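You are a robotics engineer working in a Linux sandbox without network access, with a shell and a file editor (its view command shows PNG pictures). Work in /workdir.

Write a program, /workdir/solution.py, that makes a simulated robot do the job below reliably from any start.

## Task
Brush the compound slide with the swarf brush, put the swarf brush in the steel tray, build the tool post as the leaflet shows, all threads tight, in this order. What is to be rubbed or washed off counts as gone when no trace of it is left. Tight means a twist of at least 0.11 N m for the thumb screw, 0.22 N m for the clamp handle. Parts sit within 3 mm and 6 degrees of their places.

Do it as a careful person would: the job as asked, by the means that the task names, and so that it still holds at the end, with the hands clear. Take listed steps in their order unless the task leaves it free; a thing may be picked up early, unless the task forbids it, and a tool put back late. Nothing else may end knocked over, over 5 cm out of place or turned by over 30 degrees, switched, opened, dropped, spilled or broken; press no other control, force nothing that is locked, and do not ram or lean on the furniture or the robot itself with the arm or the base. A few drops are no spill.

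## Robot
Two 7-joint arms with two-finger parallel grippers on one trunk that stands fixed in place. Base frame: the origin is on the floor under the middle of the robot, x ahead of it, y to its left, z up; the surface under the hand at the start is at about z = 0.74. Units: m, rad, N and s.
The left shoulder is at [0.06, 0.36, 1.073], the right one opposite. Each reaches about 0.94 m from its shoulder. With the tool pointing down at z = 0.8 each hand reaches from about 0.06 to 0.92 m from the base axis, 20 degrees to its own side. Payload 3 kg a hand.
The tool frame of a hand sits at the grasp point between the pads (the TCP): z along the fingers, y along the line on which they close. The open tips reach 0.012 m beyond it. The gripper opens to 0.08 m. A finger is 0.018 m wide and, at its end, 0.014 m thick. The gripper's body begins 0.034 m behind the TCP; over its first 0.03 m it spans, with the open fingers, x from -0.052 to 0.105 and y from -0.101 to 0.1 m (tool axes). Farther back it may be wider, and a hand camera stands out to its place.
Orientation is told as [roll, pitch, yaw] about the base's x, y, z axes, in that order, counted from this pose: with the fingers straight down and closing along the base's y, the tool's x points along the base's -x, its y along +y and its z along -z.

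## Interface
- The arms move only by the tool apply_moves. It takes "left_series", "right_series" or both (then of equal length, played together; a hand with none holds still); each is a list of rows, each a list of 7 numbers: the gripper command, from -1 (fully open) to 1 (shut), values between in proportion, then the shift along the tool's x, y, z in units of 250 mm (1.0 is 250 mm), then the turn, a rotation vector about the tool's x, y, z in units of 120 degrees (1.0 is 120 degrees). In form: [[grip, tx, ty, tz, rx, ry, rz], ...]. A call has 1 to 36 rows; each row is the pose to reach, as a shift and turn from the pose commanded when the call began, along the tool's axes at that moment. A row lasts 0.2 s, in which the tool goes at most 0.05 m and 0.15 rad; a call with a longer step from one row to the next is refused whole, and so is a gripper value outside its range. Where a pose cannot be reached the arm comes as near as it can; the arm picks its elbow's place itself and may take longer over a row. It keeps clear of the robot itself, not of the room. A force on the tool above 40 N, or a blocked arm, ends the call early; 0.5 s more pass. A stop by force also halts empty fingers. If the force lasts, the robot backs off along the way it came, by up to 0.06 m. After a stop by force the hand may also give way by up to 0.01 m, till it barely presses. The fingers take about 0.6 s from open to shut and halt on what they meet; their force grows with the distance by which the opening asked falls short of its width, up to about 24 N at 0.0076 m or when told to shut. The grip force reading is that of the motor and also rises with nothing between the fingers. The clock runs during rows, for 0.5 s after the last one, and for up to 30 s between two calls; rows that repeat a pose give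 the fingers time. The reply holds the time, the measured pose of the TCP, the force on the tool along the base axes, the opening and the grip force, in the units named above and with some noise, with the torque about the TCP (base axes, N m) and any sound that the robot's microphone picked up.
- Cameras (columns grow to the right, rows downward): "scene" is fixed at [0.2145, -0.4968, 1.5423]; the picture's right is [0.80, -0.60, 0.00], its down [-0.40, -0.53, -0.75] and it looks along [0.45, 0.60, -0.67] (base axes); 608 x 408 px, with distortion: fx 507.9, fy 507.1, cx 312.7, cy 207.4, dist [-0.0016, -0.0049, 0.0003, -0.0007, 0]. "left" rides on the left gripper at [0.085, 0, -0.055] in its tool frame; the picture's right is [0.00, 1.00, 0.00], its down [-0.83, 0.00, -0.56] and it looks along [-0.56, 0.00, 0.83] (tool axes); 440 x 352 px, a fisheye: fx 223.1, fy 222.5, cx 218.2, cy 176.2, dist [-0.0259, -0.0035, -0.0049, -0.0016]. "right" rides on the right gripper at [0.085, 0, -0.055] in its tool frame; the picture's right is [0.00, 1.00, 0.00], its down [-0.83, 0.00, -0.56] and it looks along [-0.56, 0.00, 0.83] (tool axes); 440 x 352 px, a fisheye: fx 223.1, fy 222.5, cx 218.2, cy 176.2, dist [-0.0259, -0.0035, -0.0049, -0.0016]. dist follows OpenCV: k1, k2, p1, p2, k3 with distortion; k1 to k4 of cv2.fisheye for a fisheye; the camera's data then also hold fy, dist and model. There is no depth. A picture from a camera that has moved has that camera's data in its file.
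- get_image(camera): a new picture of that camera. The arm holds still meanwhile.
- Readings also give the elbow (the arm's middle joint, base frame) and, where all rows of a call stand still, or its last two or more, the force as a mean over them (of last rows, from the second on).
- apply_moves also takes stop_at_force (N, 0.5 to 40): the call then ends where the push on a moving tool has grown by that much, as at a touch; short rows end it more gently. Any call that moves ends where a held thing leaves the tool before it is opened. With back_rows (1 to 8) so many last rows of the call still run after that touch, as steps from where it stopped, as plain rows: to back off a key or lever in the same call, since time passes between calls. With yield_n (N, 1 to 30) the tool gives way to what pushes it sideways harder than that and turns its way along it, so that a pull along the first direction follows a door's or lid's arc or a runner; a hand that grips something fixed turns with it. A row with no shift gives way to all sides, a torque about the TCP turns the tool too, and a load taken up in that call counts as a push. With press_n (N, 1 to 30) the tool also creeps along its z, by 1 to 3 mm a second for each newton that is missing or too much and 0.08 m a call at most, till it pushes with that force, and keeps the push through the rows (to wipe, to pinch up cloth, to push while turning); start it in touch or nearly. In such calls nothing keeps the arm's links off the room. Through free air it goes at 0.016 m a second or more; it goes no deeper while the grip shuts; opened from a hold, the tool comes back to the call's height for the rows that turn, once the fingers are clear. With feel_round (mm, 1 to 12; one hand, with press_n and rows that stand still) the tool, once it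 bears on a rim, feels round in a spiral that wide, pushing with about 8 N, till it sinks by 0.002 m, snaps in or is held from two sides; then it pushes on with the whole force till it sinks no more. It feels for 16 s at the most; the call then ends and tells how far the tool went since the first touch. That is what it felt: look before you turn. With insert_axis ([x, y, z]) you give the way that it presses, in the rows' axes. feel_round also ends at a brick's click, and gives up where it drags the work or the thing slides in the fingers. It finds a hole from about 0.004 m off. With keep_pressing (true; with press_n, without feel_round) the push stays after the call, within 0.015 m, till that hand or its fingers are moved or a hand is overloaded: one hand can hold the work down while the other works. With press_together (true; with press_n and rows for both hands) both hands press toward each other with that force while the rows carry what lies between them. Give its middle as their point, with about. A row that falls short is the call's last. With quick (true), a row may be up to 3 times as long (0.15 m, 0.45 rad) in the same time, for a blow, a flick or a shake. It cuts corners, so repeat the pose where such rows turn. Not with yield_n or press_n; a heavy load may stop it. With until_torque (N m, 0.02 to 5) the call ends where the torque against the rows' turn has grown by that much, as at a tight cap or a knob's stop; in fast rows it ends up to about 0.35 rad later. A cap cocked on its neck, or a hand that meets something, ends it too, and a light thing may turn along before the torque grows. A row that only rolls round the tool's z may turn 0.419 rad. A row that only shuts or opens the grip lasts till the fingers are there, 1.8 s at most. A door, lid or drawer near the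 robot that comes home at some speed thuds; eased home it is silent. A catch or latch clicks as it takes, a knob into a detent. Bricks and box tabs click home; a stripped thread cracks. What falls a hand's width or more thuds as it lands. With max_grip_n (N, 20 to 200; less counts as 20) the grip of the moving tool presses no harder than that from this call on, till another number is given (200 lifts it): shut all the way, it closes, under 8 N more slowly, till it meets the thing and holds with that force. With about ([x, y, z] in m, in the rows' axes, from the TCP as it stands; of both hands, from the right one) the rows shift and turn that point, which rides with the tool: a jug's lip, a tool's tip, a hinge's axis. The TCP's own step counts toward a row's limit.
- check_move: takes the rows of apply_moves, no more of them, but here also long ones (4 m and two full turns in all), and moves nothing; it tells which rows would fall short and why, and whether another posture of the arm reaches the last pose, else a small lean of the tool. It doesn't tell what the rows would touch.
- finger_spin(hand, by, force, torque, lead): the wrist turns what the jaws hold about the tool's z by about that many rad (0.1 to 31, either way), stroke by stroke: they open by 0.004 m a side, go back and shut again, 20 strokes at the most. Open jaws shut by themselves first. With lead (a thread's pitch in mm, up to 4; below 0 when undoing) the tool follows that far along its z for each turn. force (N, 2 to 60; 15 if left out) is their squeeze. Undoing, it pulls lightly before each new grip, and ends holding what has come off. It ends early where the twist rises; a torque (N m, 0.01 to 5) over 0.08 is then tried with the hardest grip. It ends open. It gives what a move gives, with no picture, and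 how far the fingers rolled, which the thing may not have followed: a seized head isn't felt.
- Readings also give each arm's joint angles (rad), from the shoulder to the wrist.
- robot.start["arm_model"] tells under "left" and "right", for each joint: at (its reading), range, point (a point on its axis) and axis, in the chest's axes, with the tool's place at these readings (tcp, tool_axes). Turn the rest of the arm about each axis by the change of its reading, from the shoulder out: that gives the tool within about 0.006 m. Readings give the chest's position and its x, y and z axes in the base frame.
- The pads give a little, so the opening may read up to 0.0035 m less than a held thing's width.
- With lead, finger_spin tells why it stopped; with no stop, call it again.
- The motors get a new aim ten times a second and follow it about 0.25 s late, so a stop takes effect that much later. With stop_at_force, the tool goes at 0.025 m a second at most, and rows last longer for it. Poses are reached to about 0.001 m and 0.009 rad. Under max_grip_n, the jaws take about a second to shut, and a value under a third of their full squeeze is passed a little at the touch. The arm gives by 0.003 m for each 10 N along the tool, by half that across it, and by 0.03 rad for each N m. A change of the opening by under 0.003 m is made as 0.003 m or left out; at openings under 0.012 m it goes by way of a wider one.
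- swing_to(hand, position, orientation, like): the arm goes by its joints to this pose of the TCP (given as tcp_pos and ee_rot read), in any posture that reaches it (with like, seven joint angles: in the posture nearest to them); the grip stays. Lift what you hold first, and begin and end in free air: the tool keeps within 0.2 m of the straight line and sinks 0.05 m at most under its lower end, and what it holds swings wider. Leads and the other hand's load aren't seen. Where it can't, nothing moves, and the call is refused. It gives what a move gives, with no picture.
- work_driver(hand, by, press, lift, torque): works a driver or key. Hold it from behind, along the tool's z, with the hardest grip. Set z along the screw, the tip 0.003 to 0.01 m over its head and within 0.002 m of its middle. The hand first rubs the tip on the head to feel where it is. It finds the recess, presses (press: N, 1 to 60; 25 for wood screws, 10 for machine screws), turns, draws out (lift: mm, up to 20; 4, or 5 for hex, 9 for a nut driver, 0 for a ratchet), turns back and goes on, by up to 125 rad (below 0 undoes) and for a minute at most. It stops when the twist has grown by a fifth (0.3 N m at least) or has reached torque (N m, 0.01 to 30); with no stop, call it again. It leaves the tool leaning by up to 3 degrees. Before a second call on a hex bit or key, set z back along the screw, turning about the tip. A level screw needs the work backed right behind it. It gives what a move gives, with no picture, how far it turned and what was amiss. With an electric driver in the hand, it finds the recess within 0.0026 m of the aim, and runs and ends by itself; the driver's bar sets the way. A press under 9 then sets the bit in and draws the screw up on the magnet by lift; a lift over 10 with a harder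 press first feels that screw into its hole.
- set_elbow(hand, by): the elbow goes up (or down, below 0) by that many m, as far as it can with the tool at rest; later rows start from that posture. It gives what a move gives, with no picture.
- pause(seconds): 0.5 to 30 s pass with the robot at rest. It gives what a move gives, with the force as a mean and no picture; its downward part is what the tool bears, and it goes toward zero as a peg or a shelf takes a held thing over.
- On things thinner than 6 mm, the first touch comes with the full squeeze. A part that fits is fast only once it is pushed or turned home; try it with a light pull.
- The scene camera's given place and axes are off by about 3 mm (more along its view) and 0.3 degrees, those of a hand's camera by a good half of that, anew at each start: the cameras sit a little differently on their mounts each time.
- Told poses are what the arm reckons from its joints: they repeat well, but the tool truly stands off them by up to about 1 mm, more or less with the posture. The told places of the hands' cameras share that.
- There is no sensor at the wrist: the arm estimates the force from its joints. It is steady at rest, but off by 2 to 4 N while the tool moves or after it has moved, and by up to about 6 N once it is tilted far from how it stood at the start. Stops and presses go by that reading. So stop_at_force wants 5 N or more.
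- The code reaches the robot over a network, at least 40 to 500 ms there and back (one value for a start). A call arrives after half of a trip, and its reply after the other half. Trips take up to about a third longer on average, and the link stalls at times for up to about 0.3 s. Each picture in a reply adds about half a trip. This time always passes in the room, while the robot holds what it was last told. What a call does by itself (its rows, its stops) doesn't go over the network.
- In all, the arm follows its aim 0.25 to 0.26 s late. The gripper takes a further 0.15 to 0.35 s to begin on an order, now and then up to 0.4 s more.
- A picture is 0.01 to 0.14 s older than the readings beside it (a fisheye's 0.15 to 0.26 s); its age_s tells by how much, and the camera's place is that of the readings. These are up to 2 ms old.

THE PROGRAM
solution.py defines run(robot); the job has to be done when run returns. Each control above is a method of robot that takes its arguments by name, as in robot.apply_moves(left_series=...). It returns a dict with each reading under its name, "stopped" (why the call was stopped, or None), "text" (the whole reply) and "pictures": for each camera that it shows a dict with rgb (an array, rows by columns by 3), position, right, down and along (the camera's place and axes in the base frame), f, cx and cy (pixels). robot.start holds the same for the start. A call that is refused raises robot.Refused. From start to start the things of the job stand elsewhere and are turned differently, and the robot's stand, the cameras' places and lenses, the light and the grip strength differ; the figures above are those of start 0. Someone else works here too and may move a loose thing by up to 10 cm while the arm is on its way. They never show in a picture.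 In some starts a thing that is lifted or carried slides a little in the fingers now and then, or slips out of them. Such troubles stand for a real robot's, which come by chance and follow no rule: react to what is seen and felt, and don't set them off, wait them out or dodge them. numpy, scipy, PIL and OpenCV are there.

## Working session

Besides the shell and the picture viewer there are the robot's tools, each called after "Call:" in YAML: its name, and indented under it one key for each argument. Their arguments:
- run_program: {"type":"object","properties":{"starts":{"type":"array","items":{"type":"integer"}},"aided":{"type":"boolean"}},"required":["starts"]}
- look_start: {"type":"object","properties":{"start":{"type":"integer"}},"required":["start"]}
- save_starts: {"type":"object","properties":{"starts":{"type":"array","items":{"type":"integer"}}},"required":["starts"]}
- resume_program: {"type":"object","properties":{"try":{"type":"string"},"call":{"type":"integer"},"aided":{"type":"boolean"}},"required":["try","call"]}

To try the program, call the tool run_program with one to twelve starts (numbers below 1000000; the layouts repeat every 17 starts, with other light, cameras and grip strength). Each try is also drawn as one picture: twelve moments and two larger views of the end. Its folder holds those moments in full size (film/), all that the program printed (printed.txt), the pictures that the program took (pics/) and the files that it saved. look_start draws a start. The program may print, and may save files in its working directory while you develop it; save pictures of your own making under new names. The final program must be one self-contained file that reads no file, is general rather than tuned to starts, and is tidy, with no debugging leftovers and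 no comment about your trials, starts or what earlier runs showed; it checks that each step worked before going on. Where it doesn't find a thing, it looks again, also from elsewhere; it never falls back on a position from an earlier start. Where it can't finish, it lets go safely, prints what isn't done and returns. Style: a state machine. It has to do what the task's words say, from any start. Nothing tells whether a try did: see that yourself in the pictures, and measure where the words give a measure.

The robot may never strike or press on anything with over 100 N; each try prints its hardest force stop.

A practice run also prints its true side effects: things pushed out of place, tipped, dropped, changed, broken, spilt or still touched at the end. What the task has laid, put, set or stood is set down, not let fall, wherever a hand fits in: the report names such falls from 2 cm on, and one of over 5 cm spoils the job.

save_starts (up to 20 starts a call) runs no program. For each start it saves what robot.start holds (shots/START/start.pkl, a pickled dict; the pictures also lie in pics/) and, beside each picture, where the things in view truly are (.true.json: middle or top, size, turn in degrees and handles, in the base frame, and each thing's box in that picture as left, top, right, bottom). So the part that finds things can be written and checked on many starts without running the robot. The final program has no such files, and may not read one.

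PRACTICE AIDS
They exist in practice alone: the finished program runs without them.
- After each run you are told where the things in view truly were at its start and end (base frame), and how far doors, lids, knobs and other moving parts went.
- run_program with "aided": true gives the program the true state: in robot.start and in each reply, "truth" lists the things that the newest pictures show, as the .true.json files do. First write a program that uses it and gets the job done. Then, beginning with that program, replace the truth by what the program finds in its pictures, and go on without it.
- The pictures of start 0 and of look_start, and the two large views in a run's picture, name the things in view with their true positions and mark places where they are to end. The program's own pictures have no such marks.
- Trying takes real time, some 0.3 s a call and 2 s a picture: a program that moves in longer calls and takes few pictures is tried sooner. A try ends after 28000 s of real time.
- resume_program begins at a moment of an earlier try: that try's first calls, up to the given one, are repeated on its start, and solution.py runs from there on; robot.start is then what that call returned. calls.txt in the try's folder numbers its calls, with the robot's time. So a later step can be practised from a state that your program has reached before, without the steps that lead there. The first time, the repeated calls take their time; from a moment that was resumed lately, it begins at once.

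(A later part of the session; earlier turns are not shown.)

```bash
cd /workdir; n=$(grep -n "==== ALIGN tool turret" runs/044_start59/log.txt | head -1 | cut -d: -f1); tail -n +$n runs/044_start59/log.txt | grep -v "plan stroke\|thumb screw\|tray\|brush" | cut -c1-150; for r in 59 60 63 74; do python3 tools/walk.py 044_start$r | grep -v SURVEY | awk '/ALIGN red/{a=a"\n"$0} {l=$0} END{print a"\n"l}' | tail -4 | cut -c1-120; done
```

```text
[1729 3848s] ==== ALIGN tool turret real 5481s
[1736 3860s] confirm compound slide 0.71 0.57 [-0.57 -0.66  0.   -0.   -0.    0.07]
[1736 3860s]      truth compound slide err [-0.8  0.7  0.2] tilt 0/0 yaw 90/-90.0 z 0.803 
[1736 3860s] seat tool turret 0.71 0.34 [ 1.32  0.76 -0.09 -0.08 -0.18 -5.82]
[1736 3860s]      truth tool turret err [-0.5  0.5 -0.1] tilt 0/0 yaw 84/174.0 z 0.802 
[1740 3873s] reached  [ 0.25  0.62 -0.08]
[1743 3878s]    lag [ 2.43  2.42  0.17 -0.   -0.    0.  ]
[1744 3880s]    lag [-1.84 -2.04 -0.18  0.    0.    0.  ]
[1744 3880s] ==== ALIGN tool turret real 5523s
[1751 3890s] confirm compound slide 0.71 0.52 [ 0.22  0.05 -0.    0.   -0.   -0.04]
[1751 3890s]      truth compound slide err [-0.6  0.8  0.2] tilt 0/0 yaw 90/-90.0 z 0.803 
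[1751 3890s] seat tool turret 0.71 0.34 [ 0.97  0.7   0.1  -0.22 -0.3  -5.84]
[1751 3890s]      truth tool turret err [-0.6  0.5  0. ] tilt 0/0 yaw 84/174.0 z 0.802 
[1755 3903s] reached  [-0.09 -0.34  0.1 ]
[1758 3908s]    lag [ 2.45  2.41  0.18 -0.   -0.   -0.  ]
[1759 3910s] ==== ALIGN tool turret real 5566s
[1766 3920s] confirm compound slide 0.71 0.53 [ 0.15 -0.14 -0.    0.   -0.   -0.01]
[1766 3920s]      truth compound slide err [-0.5  0.6  0.2] tilt 0/0 yaw 90/-90.0 z 0.803 
[1766 3920s] seat tool turret 0.71 0.32 [ 0.82  0.69 -0.24 -0.19 -0.07 -5.83]
[1766 3920s]      truth tool turret err [ 0.4  0.3 -0.3] tilt 0/0 yaw 84/174.0 z 0.802 
[1770 3932s] reached  [ 0.23 -0.18  0.64]
[1773 3938s]    lag [ 2.56  2.45  0.68 -0.   -0.    0.  ]
[1774 3940s]    lag [-1.57 -2.04 -0.57  0.    0.    0.  ]
[1774 3940s] ==== ALIGN tool turret real 5607s
[1781 3950s] confirm compound slide 0.71 0.53 [-0.21  0.09  0.    0.   -0.   -0.13]
[1781 3950s]      truth compound slide err [-0.8  0.7  0.2] tilt 0/0 yaw 90/-90.0 z 0.803 
[1781 3950s] seat tool turret 0.71 0.34 [ 0.8   0.7   0.15 -0.21 -0.19 -5.62]
[1781 3950s]      truth tool turret err [0.2 0.4 0.1] tilt 0/0 yaw 84/174.0 z 0.802 
[1785 3962s] reached  [-0.12 -0.01 -0.2 ]
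[1788 3968s]    lag [ 2.33  2.6  -0.12  0.   -0.    0.  ]
[1789 3969s] ==== ALIGN tool turret real 5646s
[1796 3980s] confirm compound slide 0.7 0.53 [ 0.06 -0.09 -0.    0.   -0.    0.07]
[1796 3980s]      truth compound slide err [-0.7  1.7  0.2] tilt 0/0 yaw 90/-90.0 z 0.803 
[1796 3980s] seat tool turret 0.72 0.33 [ 0.89  0.71  0.06 -0.08 -0.18 -5.72]
[1796 3980s]      truth tool turret err [0.3 0.4 0. ] tilt 0/0 yaw 84/174.0 z 0.802 
[1800 3991s] reached  [-0.2  -0.22  0.32]
[1803 3997s]    lag [ 2.22  2.61  0.38 -0.   -0.    0.  ]
[1804 3999s] ==== ALIGN tool turret real 5683s
[1811 4009s] confirm compound slide 0.72 0.53 [ 0.03 -0.09 -0.    0.   -0.    0.08]
[1811 4009s]      truth compound slide err [-0.6  1.6  0.2] tilt 0/0 yaw 90/-90.0 z 0.803 
[1811 4009s] seat tool turret 0.71 0.34 [ 0.87  0.78  0.09 -0.12 -0.17 -5.73]
[1811 4009s]      truth tool turret err [0.3 0.3 0. ] tilt 0/0 yaw 84/174.0 z 0.802 
[1815 4021s] reached  [-0.17  0.14 -0.29]
[1818 4027s]    lag [ 2.54  2.27 -0.22  0.    0.   -0.  ]
[1819 4029s]    lag [-2.13 -1.8  -0.2   0.    0.    0.  ]
[1819 4029s] ==== ALIGN tool turret real 5722s
[1826 4039s] confirm compound slide 0.71 0.53 [ 0.09  0.04 -0.    0.   -0.    0.04]
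[1826 4039s]      truth compound slide err [-0.4  1.6  0.2] tilt 0/0 yaw 90/-90.0 z 0.803 
[1826 4039s] seat tool turret 0.71 0.34 [ 0.8   0.75  0.11 -0.14 -0.19 -5.76]
[1826 4039s]      truth tool turret err [0.4 0.3 0.1] tilt 0/0 yaw 84/174.0 z 0.802 
[1826 4039s] ==== CLAMP clamp handle real 5732s
[1830 4052s] reached  [ 0.27 -0.61  0.36]
[1830 4052s] INJECT reach
[1830 4052s] SETBACK injected reach
[1830 4052s] ==== RECOVER clamp handle real 5746s
[1832 4056s] ==== SURVEY clamp handle real 5749s
[1862 4113s] confirm compound slide 0.74 0.44 [ 0.37 -0.14  0.    0.    0.   -0.21]
[1862 4113s]      truth compound slide err [-0.3  1.5  0.2] tilt 0/0 yaw 90/-90.0 z 0.803 
[1862 4113s] seat clamp handle 0.63 0.5 [-0.25 -0.13 -0.61 -0.05 -0.2  -0.34]
[1862 4113s]      truth clamp handle err [0.4 0.5 0.1] tilt 0/0 yaw 29/29.0 z 0.868 
[1862 4113s] confirm compound slide 0.74 0.43 [ 0.02 -0.01  0.    0.    0.   -0.01]
[1862 4113s]      truth compound slide err [-0.3  1.4  0.2] tilt 0/0 yaw 90/-90.0 z 0.803 
[1862 4113s] confirm tool turret 0.75 0.25 [ 0.07 -0.25 -0.    0.   -0.01 -0.1 ]
[1862 4113s]      truth tool turret err [ 0.8 -0.1 -0. ] tilt 0/0 yaw 84/174.0 z 0.802 
[1862 4113s] found 15 missing []
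[1862 4113s] ==== CLAMP clamp handle real 5803s
[1868 4136s] reached  [ 0.59 -0.06 -0.2 ]
[1871 4141s] lever False 8.43 twist 0.15 [-1.9  1.1  0.1] [-0.1 -0.4  0. ]
[1875 4146s] confirm compound slide 0.78 0.89 [-0.04  1.47  0.   -0.   -0.   -0.04]
[1875 4146s]      truth compound slide err [-0.4  1.9  0.2] tilt 0/0 yaw 90/-90.0 z 0.803 
[1875 4146s] seat clamp handle 0.54 0.37 [-0.06 -0.36 -0.96  0.68 -0.01  5.8 ]
[1875 4146s]      truth clamp handle err [-0.7  1.3 -0.2] tilt 1/0 yaw 27/27.0 z 0.868 
[1875 4146s] turned 2.67 past -130.11
[1879 4157s] reached  [-0.09  0.35  0.09]
[1882 4162s] lever False 12.74 twist 0.06 [-0.3 -0.4 -0.4] [ 0.7 -1.  -0.6]
[1886 4167s] confirm compound slide 0.81 0.86 [ 0.09 -1.03 -0.    0.    0.   -0.1 ]
[1886 4167s]      truth compound slide err [-0.4  0.9  0.2] tilt 0/0 yaw 90/-90.0 z 0.803 
[1886 4167s] seat clamp handle 0.5 0.26 [-0.22  0.25 -0.76 -0.18  0.39  5.27]
[1886 4167s]      truth clamp handle err [ 0.  -0.  -0.4] tilt 0/0 yaw 19/22.0 z 0.868 
[1886 4167s] turned 7.57 past -122.54
[1890 4178s] reached  [ 0.13  0.26 -0.63]
[1893 4182s] lever False 7.49 twist 0.24 [ 0.4  3.5 -0.3] [ 0.1 -0.2 -0.3]
[1897 4187s] confirm compound slide 0.81 0.85 [ 0.06 -0.12 -0.    0.   -0.    0.04]
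[1897 4187s]      truth compound slide err [-0.3  0.8  0.2] tilt 0/0 yaw 90/-90.0 z 0.803 
[1897 4187s] seat clamp handle 0.49 0.29 [-0.26  0.29 -0.95 -0.06  0.34  6.24]
[1897 4187s]      truth clamp handle err [ 0.3 -0.8 -0.6] tilt 0/0 yaw 18/21.0 z 0.868 
[1897 4187s] turned 1.21 past -121.33
[1897 4187s] REL 6 clamp past 54.0 carrier -90.0
[1897 4187s] ==== INSPECT  real 5891s
[1904 4199s] confirm compound slide 0.72 0.55 [ 0.24 -0.2  -0.    0.   -0.   -0.23]
[1904 4199s]      truth compound slide err [-0.3  0.6  0.2] tilt 0/0 yaw 89/-90.0 z 0.803 
[1904 4199s] seat tool turret 0.7 0.34 [ 0.81  0.72 -0.04 -0.2  -0.25 -5.76]
[1904 4199s]      truth tool turret err [ 0.1  0.3 -0.1] tilt 0/0 yaw 84/174.0 z 0.802 
[1904 4199s] seat red tool 0.72 0.43 [-0.2  -0.6  -0.08 -0.02  0.1  -0.01]
[1904 4199s]      truth red tool err [-0.6  0.7 -0.1] tilt 0/0 yaw 174/84.0 z 0.798 
[1904 4199s] seat blue tool 0.78 0.54 [ 0.62  0.96  0.04 -0.07 -0.3  -0.13]
[1904 4199s]      truth blue tool err [0.2 0.3 0. ] tilt 0/0 yaw -6/-97.0 z 0.798 
[1904 4199s] ==== FINISH  real 5905s
[1905 4207s] END real 5910s
1022 ALIGN red tool         red along -0.7 out -0.1 yaw 0 | blue 0.2 1.1 0 | turret -7
1169 ALIGN red tool         red along -0.2 out -0.3 yaw 1 | blue -0.2 0.7 0 | turret -3
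1247 ALIGN red tool         red along 0.3 out 0.1 yaw -1 | blue 1.1 1.2 -1 | turret -7
1897 INSPECT                red along -0.4 out 0.9 yaw 0 | blue 0.6 1.0 -1 | turret -6
817 ALIGN red tool         red along -0.6 out -1.0 yaw 1 | blue 0.3 0.1 -1 | turret -7
994 ALIGN red tool         red along -0.5 out -0.3 yaw 0 | blue 0.5 -0.2 -1 | turret -4
1074 ALIGN red tool         red along -0.8 out 0.9 yaw -1 | blue 0.4 -0.9 -1 | turret -7
1955 FIT thrust washer      red along -0.8 out 0.9 yaw -1 | blue 0.4 -0.9 -1 | turret -7
901 ALIGN red tool         red along 0.7 out 0.0 yaw -3 | blue -0.3 -0.1 -1 | turret -6
1078 ALIGN red tool         red along -0.2 out -0.3 yaw -2 | blue -0.2 0.7 -1 | turret -3
1159 ALIGN red tool         red along -0.6 out -1.0 yaw -1 | blue 0.2 1.1 0 | turret -7
2058 FIT thrust washer      red along -0.6 out -1.0 yaw -1 | blue -0.8 0.9 0 | turret -7
1095 ALIGN red tool         red along 0.7 out 0.6 yaw -3 | blue -0.7 0.2 0 | turret -6
1319 ALIGN red tool         red along 0.5 out 0.5 yaw -3 | blue 0.5 0.5 0 | turret -1
1409 ALIGN red tool         red along -1.1 out 0.3 yaw 0 | blue 0.3 0.7 0 | turret -7
2433 CLAMP clamp handle     red along -0.5 out 1.4 yaw 0 | blue -0.3 0.4 0 | turret -5
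```

```bash
cd /workdir; ls; ls src; wc -l src/*
```

```text
data
pics
runs
shots
solution.py
src
start0
tools
view
a_geometry.py
b_things.py
c_camera.py
d_fit.py
e_hand.py
f_find.py
g_arm.py
h_plan.py
i_bench.py
j_eyes.py
k_work.py
l_job.py
   237 src/a_geometry.py
   138 src/b_things.py
   150 src/c_camera.py
    91 src/d_fit.py
    34 src/e_hand.py
   300 src/f_find.py
   243 src/g_arm.py
   323 src/h_plan.py
   140 src/i_bench.py
   185 src/j_eyes.py
   422 src/k_work.py
   345 src/l_job.py
  2608 total
```

```bash
cd /workdir; cat src/l*
```

```text
# ---------------------------------------------------------------- the job

class State(Enum):
    ORIENT = 'find the board'
    SURVEY = 'find the things'
    SECURE = 'stand the leaning screws in their rack'
    BRUSH = 'brush the compound slide'
    STOW = 'put the swarf brush in the tray'
    FIT = 'fit'
    ALIGN = 'align'
    SCREW_IN = 'screw in'
    TIGHTEN = 'tighten'
    RUN_DOWN = 'screw down'
    CLAMP = 'pull tight'
    INSPECT = 'inspect the tool post'
    RECOVER = 'empty the hands'
    FINISH = 'take the hands away'
    DONE = 'end'


@dataclass(eq=False)
class Step:
    state: State
    seat: Seat = None
    done: bool = False
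    rounds: int = 0

    def __str__(self):
        return f'{self.state.value} the {self.seat.kind.name}' if self.seat else self.state.value


def all_steps():
    """The job in the leaflet's order. Screwing shakes what is loose, so parts are aligned as they get clamped."""
    pin, sleeve, turret, red, blue, *screws, washer, collar, handle = SEATS
    steps = [(State.BRUSH,), (State.STOW,)] + [(State.FIT, seat) for seat in (pin, sleeve, turret, red, blue)]
    for screw, tool in itertools.zip_longest(screws, (blue, red)):
        align = [(State.ALIGN, tool)] if tool else []
        steps += align + [(State.FIT, screw), (State.SCREW_IN, screw)] + align
    steps += [(State.ALIGN, blue), (State.ALIGN, red)] + [(State.TIGHTEN, screw) for screw in screws]
    steps += [(State.ALIGN, turret)] + [(State.FIT, seat) for seat in (washer, collar, handle)]
    steps += [(State.RUN_DOWN, handle), (State.ALIGN, turret), (State.CLAMP, handle), (State.INSPECT,)]
    return [Step(*step) for step in steps]


class Job(Worker):
    """The state machine: each state's method does its step, checks it and names the next state."""
    TRIES = 8

    def __init__(self, robot):
        super().__init__(robot)
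        self.robot = robot
        self.steps, self.secured, self.turned = all_steps(), set(), Counter()
        self.setbacks, self.chance = Counter(), np.random.default_rng(0)
        self.surveys = 0
        self.swarf = self.vantage = self.unproven = None
        self.faults = []

    def run(self):
        """Go from state to state. A reckoning that comes to no result counts as a setback like any other."""
        state = State.ORIENT
        while state is not State.DONE:
            try:
                enter(self, state)
                state = getattr(self, state.name.lower())()
            except (Setback, ArithmeticError, LookupError, ValueError) as setback:
                print(f'{state.name.lower()}: {setback}')
                trace('SETBACK', setback)
                self.setbacks[self.stage()] += 1
                state = State.RECOVER if self.tries() <= self.TRIES + 1 else State.DONE
        undone = dict.fromkeys([str(step) for step in self.open_steps()] + self.faults)
        print('Not done: ' + '; '.join(undone) if undone else 'The job is done.')

    def open_steps(self):
        fitted = self.bench.fitted if self.bench else {}
        return [step for step in self.steps if not (step.seat in fitted if step.state is State.FIT else step.done)]

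    @property
    def step(self):
        return next(iter(self.open_steps()), None)

    def stage(self):
        return self.step, len(self.secured)

    def tries(self):
        return self.setbacks[self.stage()]

    def doubt(self, *shape):
        """Chance costs, so that what has failed is not tried in just the same way again."""
        return self.chance.uniform(0, min(self.tries(), 2), shape)

    def leaning(self):
        """The screws that lie against an edge, off which they may slip and roll away."""
        tilts = {screw: angle_between(screw.pose[:3, 2], UP) for screw in self.bench.spare(SCREW)}
        return [screw for screw, tilt in tilts.items()
                if screw not in self.secured and min(abs(tilt - rest) for rest in SCREW.rests) > 5]

    def due(self):
        if self.leaning() and len(self.secured) < 7:
            return State.SECURE
        return self.step.state if self.step else State.FINISH

    def advance(self):
        self.step.done, self.unproven = True, None
        return self.due()

    def sits(self, views):
        """Whether the views show the unproven part in its seat, as far down as it has been screwed."""
        seat, part = self.unproven
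        left = max(1 - self.turned[seat] / seat.turns, 0) if seat.twist else 0
        seated = shift(z=seat.short * left) @ self.bench.seat_pose(seat)
        poses = [seated]
        if part.kind is HANDLE:
            poses = [seated @ turn('z', heading(inv(seated) @ part.pose)), on_stand(HANDLE, seated, views)[0]]
        allowed = 2.5 if part.kind in TOOLS else 1.3 if part.kind is TURRET else 0.95
        return misfit(self.bench, part, poses, views) < allowed

    def prove(self, arm):
        """See that the unproven part sits, from where the hand is, and from either side of that if it must be."""
        seat, part = self.unproven
        above, views = arm.pose, [self.look_from(arm, arm.pose)]
        if seat in self.bench.fitted:
            self.locate(self.bench.the(seat.carrier), views)
        if not self.sits(views):
            arm.set_opening(WIDE_OPEN)
            if not self.sits(views + [self.look_from(arm, shift(z=30) @ above @ shift(y=way)) for way in (60, -60)]):
                raise Setback(f'the {part.kind.name} does not sit in its place')

    def orient(self):
        if self.tries():
            for arm in self.arms:
                self.park(arm)
        self.bench = find_bench([arm.view(None if self.tries() else self.robot.start['pictures'][arm.side]) for arm in self.arms])
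        return State.SURVEY

    def survey(self):
        views = self.look_around((0, 45, -45)[self.surveys % 3])
        if not self.surveys:
            calibrate(self.bench, views, self.arms)
        if self.unproven:
            seat, part = self.unproven
            for carrier in dict.fromkeys((SLIDE, seat.carrier)):
                track(self.bench, self.bench.the(carrier), views)
            if self.sits(nearest_views(views, self.bench.seat_pose(seat)[:3, 3], 4)):
                self.bench.fitted[seat] = part
            elif part.kind is not HANDLE:
                self.bench.fitted.pop(seat, None)
            self.unproven = None
        find_things(self.bench, views, self.arms)
        for arm in self.arms:
            arm.offset = shift(*arm.pads)
        self.surveys += 1
        return self.due()

    def secure(self):
        screw = self.leaning()[0]
        holes = self.bench.stands(screw)
        if holes and self.tries() < 3:
            self.leave(*self.bring(screw, holes[0], self.doubt))
        self.secured.add(screw)
        return self.due()

    def brush(self):
        """Sweep ever deeper until two looks in a row find no swarf, or only the slide's own pattern stays."""
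        brush, slide = self.bench.the(BRUSH), self.bench.the(SLIDE)
        arm, drop = self.bring(brush, self.bench.sweep(self.bench.terrain(brush)), self.doubt)
        terrain = drop.route.terrain
        if self.swarf is None:
            points = apply(slide.pose, SWARF + [(x, y, 0.5) for x in ticks(40, 12) for y in ticks(34, 12)])
            self.vantage = inv(slide.pose) @ arm.vantage(points, terrain)
            self.swarf = self.look_at_swarf(arm, self.vantage, terrain)
        left = [1.0]
        for deeper in DIPS:
            drop = drop.route.drop(arm)
            if drop.place is not drop.route.goal:
                raise Setback('the swarf brush has turned in the fingers')
            self.sweep(arm, drop, deeper)
            left.append(swarf_left(self.swarf, self.look_at_swarf(arm, self.vantage, terrain)))
            if max(left[-2:]) < 0.3:
                break
        if left[-1] > 0.6 or left[-2] - left[-1] > 0.3:
            raise Setback('some swarf does not come off')
        return self.advance()

    def stow(self):
        brush = self.bench.the(BRUSH)
        arm, drop = self.bring(brush, self.bench.tray_place(), self.doubt)
        self.leave(arm, drop)
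        self.locate(brush, [self.look_from(arm, shift(z=70) @ arm.pose)])
        if not self.bench.in_tray(brush):
            raise Setback('the swarf brush does not lie in the tray')
        return self.advance()

    def fit(self):
        seat = self.step.seat
        parts = self.bench.spare(seat.kind)
        if not parts:
            raise Setback(f'no {seat.kind.name} is found')
        for step in self.steps:
            step.done &= step.seat is not seat
        part = parts[self.tries() // 2 % len(parts)]
        arm, drop = self.bring(part, self.bench.goal(seat), self.doubt)
        self.unproven, self.turned[seat] = (seat, part), drop.run / 360
        self.let_go(arm, drop.opening)
        self.prove(arm)
        self.bench.fitted[seat], self.unproven = part, None
        return self.due()

    def measure(self, seat):
        """How far a fitted part is off its seat, where 1 is just allowed."""
        views = self.look_at_post()
        self.locate(self.bench.the(seat.carrier), views)
        return misfit(self.bench, self.bench.fitted[seat], [self.bench.seat_pose(seat)], views)

    def align(self):
        """See that a part lies well within its place; if not, ease off any screw that clamps it and slide it there."""
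        step, seat = self.step, self.step.seat
        part, off = self.bench.fitted[seat], self.measure(seat)
        clamping = [other for other in self.steps
                    if other.state is State.SCREW_IN and other.done and other.seat.pose[0, 3] == seat.pose[0, 3]]
        if off < min(0.45 + 0.1 * (step.rounds + len(clamping)), 1):
            return self.advance()
        step.rounds += 1
        if np.isinf(off) or step.rounds % 8 == 0:
            self.unproven = (seat, part) if part.kind in TOOLS and not clamping else None
            raise Setback(f'the {part.kind.name} does not stay in its place')
        for other in clamping:
            other.done = False
            self.wind(other.seat, other.seat.turns - 0.35)
        if clamping:
            self.measure(seat)
        self.nudge(part, self.bench.seat_pose(seat), self.doubt)
        return self.due()

    def wind(self, seat, turns):
        """Turn a screw in or out till it has had so many turns; returns the arm."""
        screw = self.bench.fitted[seat]
        pick, run = self.reach_screw(screw, self.doubt)
        while abs(way := np.clip(360 * (turns - self.turned[seat]), -run, run)) > 10:
            self.grip_anew(pick, screw, max(-way, 0))
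            self.stroke(pick.arm, screw.place, way)
            self.turned[seat] += (way - 2) / 360
        self.turned[seat] = min(self.turned[seat], seat.turns)
        self.let_go(pick.arm, pick.opening)
        return pick.arm

    def screw_in(self):
        """Give a screw all its turns and a little more."""
        seat = self.step.seat
        screw = self.bench.fitted[seat]
        self.unproven, screw.pose = (seat, screw), shift(z=self.bench.seat_pose(seat)[2, 3] + 2 - screw.place[2]) @ screw.pose
        self.prove(self.wind(seat, seat.turns + 1 / 6))
        return self.advance()

    def tighten(self):
        """Turn a screw until a stroke is resisted at once with the twist, and then snatch it round some more."""
        seat = self.step.seat
        screw = self.bench.fitted[seat]
        pick, run = self.reach_screw(screw, self.doubt)
        for _ in range(8):
            self.grip_anew(pick, screw)
            if self.stroke(pick.arm, screw.place, run, seat.twist) < 26:
                break
        else:
            self.faults.append(str(self.step))
        for _ in range(7):
            self.grip_anew(pick, screw, snatch=min(run, 90))
        self.let_go(pick.arm, pick.opening)
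        return self.advance()

    def overturn(self, seat):
        """The angle by which a threaded part has come past its last full turn."""
        return 360 * (self.turned[seat] - seat.turns)

    def count_turn(self, pick):
        """Let go of the handle and see how far it has come round with the hand; returns that angle."""
        seat, handle = self.unproven
        before = handle.pose
        handle.pose = before @ turn('z', -clockwise(pick.hand[:3, 1], pick.arm.pose[:3, 1]))
        self.let_go(pick.arm, pick.opening)
        self.prove(pick.arm)
        angle = clockwise(before[:3, 0], handle.pose[:3, 0])
        self.turned[seat] += angle / 360
        trace('turned', angle, 'past', self.overturn(seat))
        return angle

    def run_down(self):
        """Turn the handle by its hub until it has had its turns or no longer follows the fingers."""
        seat = self.step.seat
        handle = self.bench.fitted[seat]
        self.unproven = seat, handle
        while (left := -self.overturn(seat)) > 15:
            pick, run = self.reach_fitted(handle, self.doubt, threaded=True)
            self.grip_anew(pick, handle)
            self.stroke(pick.arm, handle.place, min(run, left), pace=12)
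            if self.count_turn(pick) < 10:
                break
        return self.advance()

    def clamp(self):
        """Push the lever on until it is well past its last turn, or goes no further, and takes more than the twist."""
        seat = self.step.seat
        handle = self.bench.fitted[seat]
        self.unproven = seat, handle
        for _ in range(20):
            pick, run = self.reach_fitted(handle, self.doubt, threaded=True, by=LEVER)
            twist = self.push_lever(pick, handle, np.clip(CLAMPING_TURN + 9 - self.overturn(seat), 12, run))
            if (self.count_turn(pick) < 1.5 or self.overturn(seat) > CLAMPING_TURN) and twist > seat.twist:
                return self.advance()
        raise Setback('the clamp handle does not get tight')

    def inspect(self):
        """See that the later steps have left the earlier parts in their places."""
        views = self.look_at_post()
        self.locate(self.bench.the(SLIDE), views)
        for seat, part in self.bench.fitted.items():
            if TURRET in (seat.kind, seat.carrier) and misfit(self.bench, part, [self.bench.seat_pose(seat)], views) > 1:
                self.faults.append(f'keep the {part.kind.name} in its place')
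        return self.advance()

    def recover(self):
        """Empty the hands and take them off the work."""
        for arm in self.out:
            arm.rest()
            holding = arm.asked == 0 and arm.opening > 1
            if holding and arm.load and arm.load not in (self.unproven or ()):
                self.put_away(arm, self.doubt)
            elif holding:
                self.let_go(arm, arm.opening + 5)
            elif self.bench:
                self.lose_load(arm)
                arm.feel(arm.pose @ shift(z=-BACK_OFF), 5, 15)
        if self.tries() >= self.TRIES:
            return State.FINISH
        return State.SURVEY if self.bench else State.ORIENT

    def finish(self):
        for arm in self.arms:
            self.park(arm)
        return State.DONE


def run(robot):
    Job(robot).run()
```

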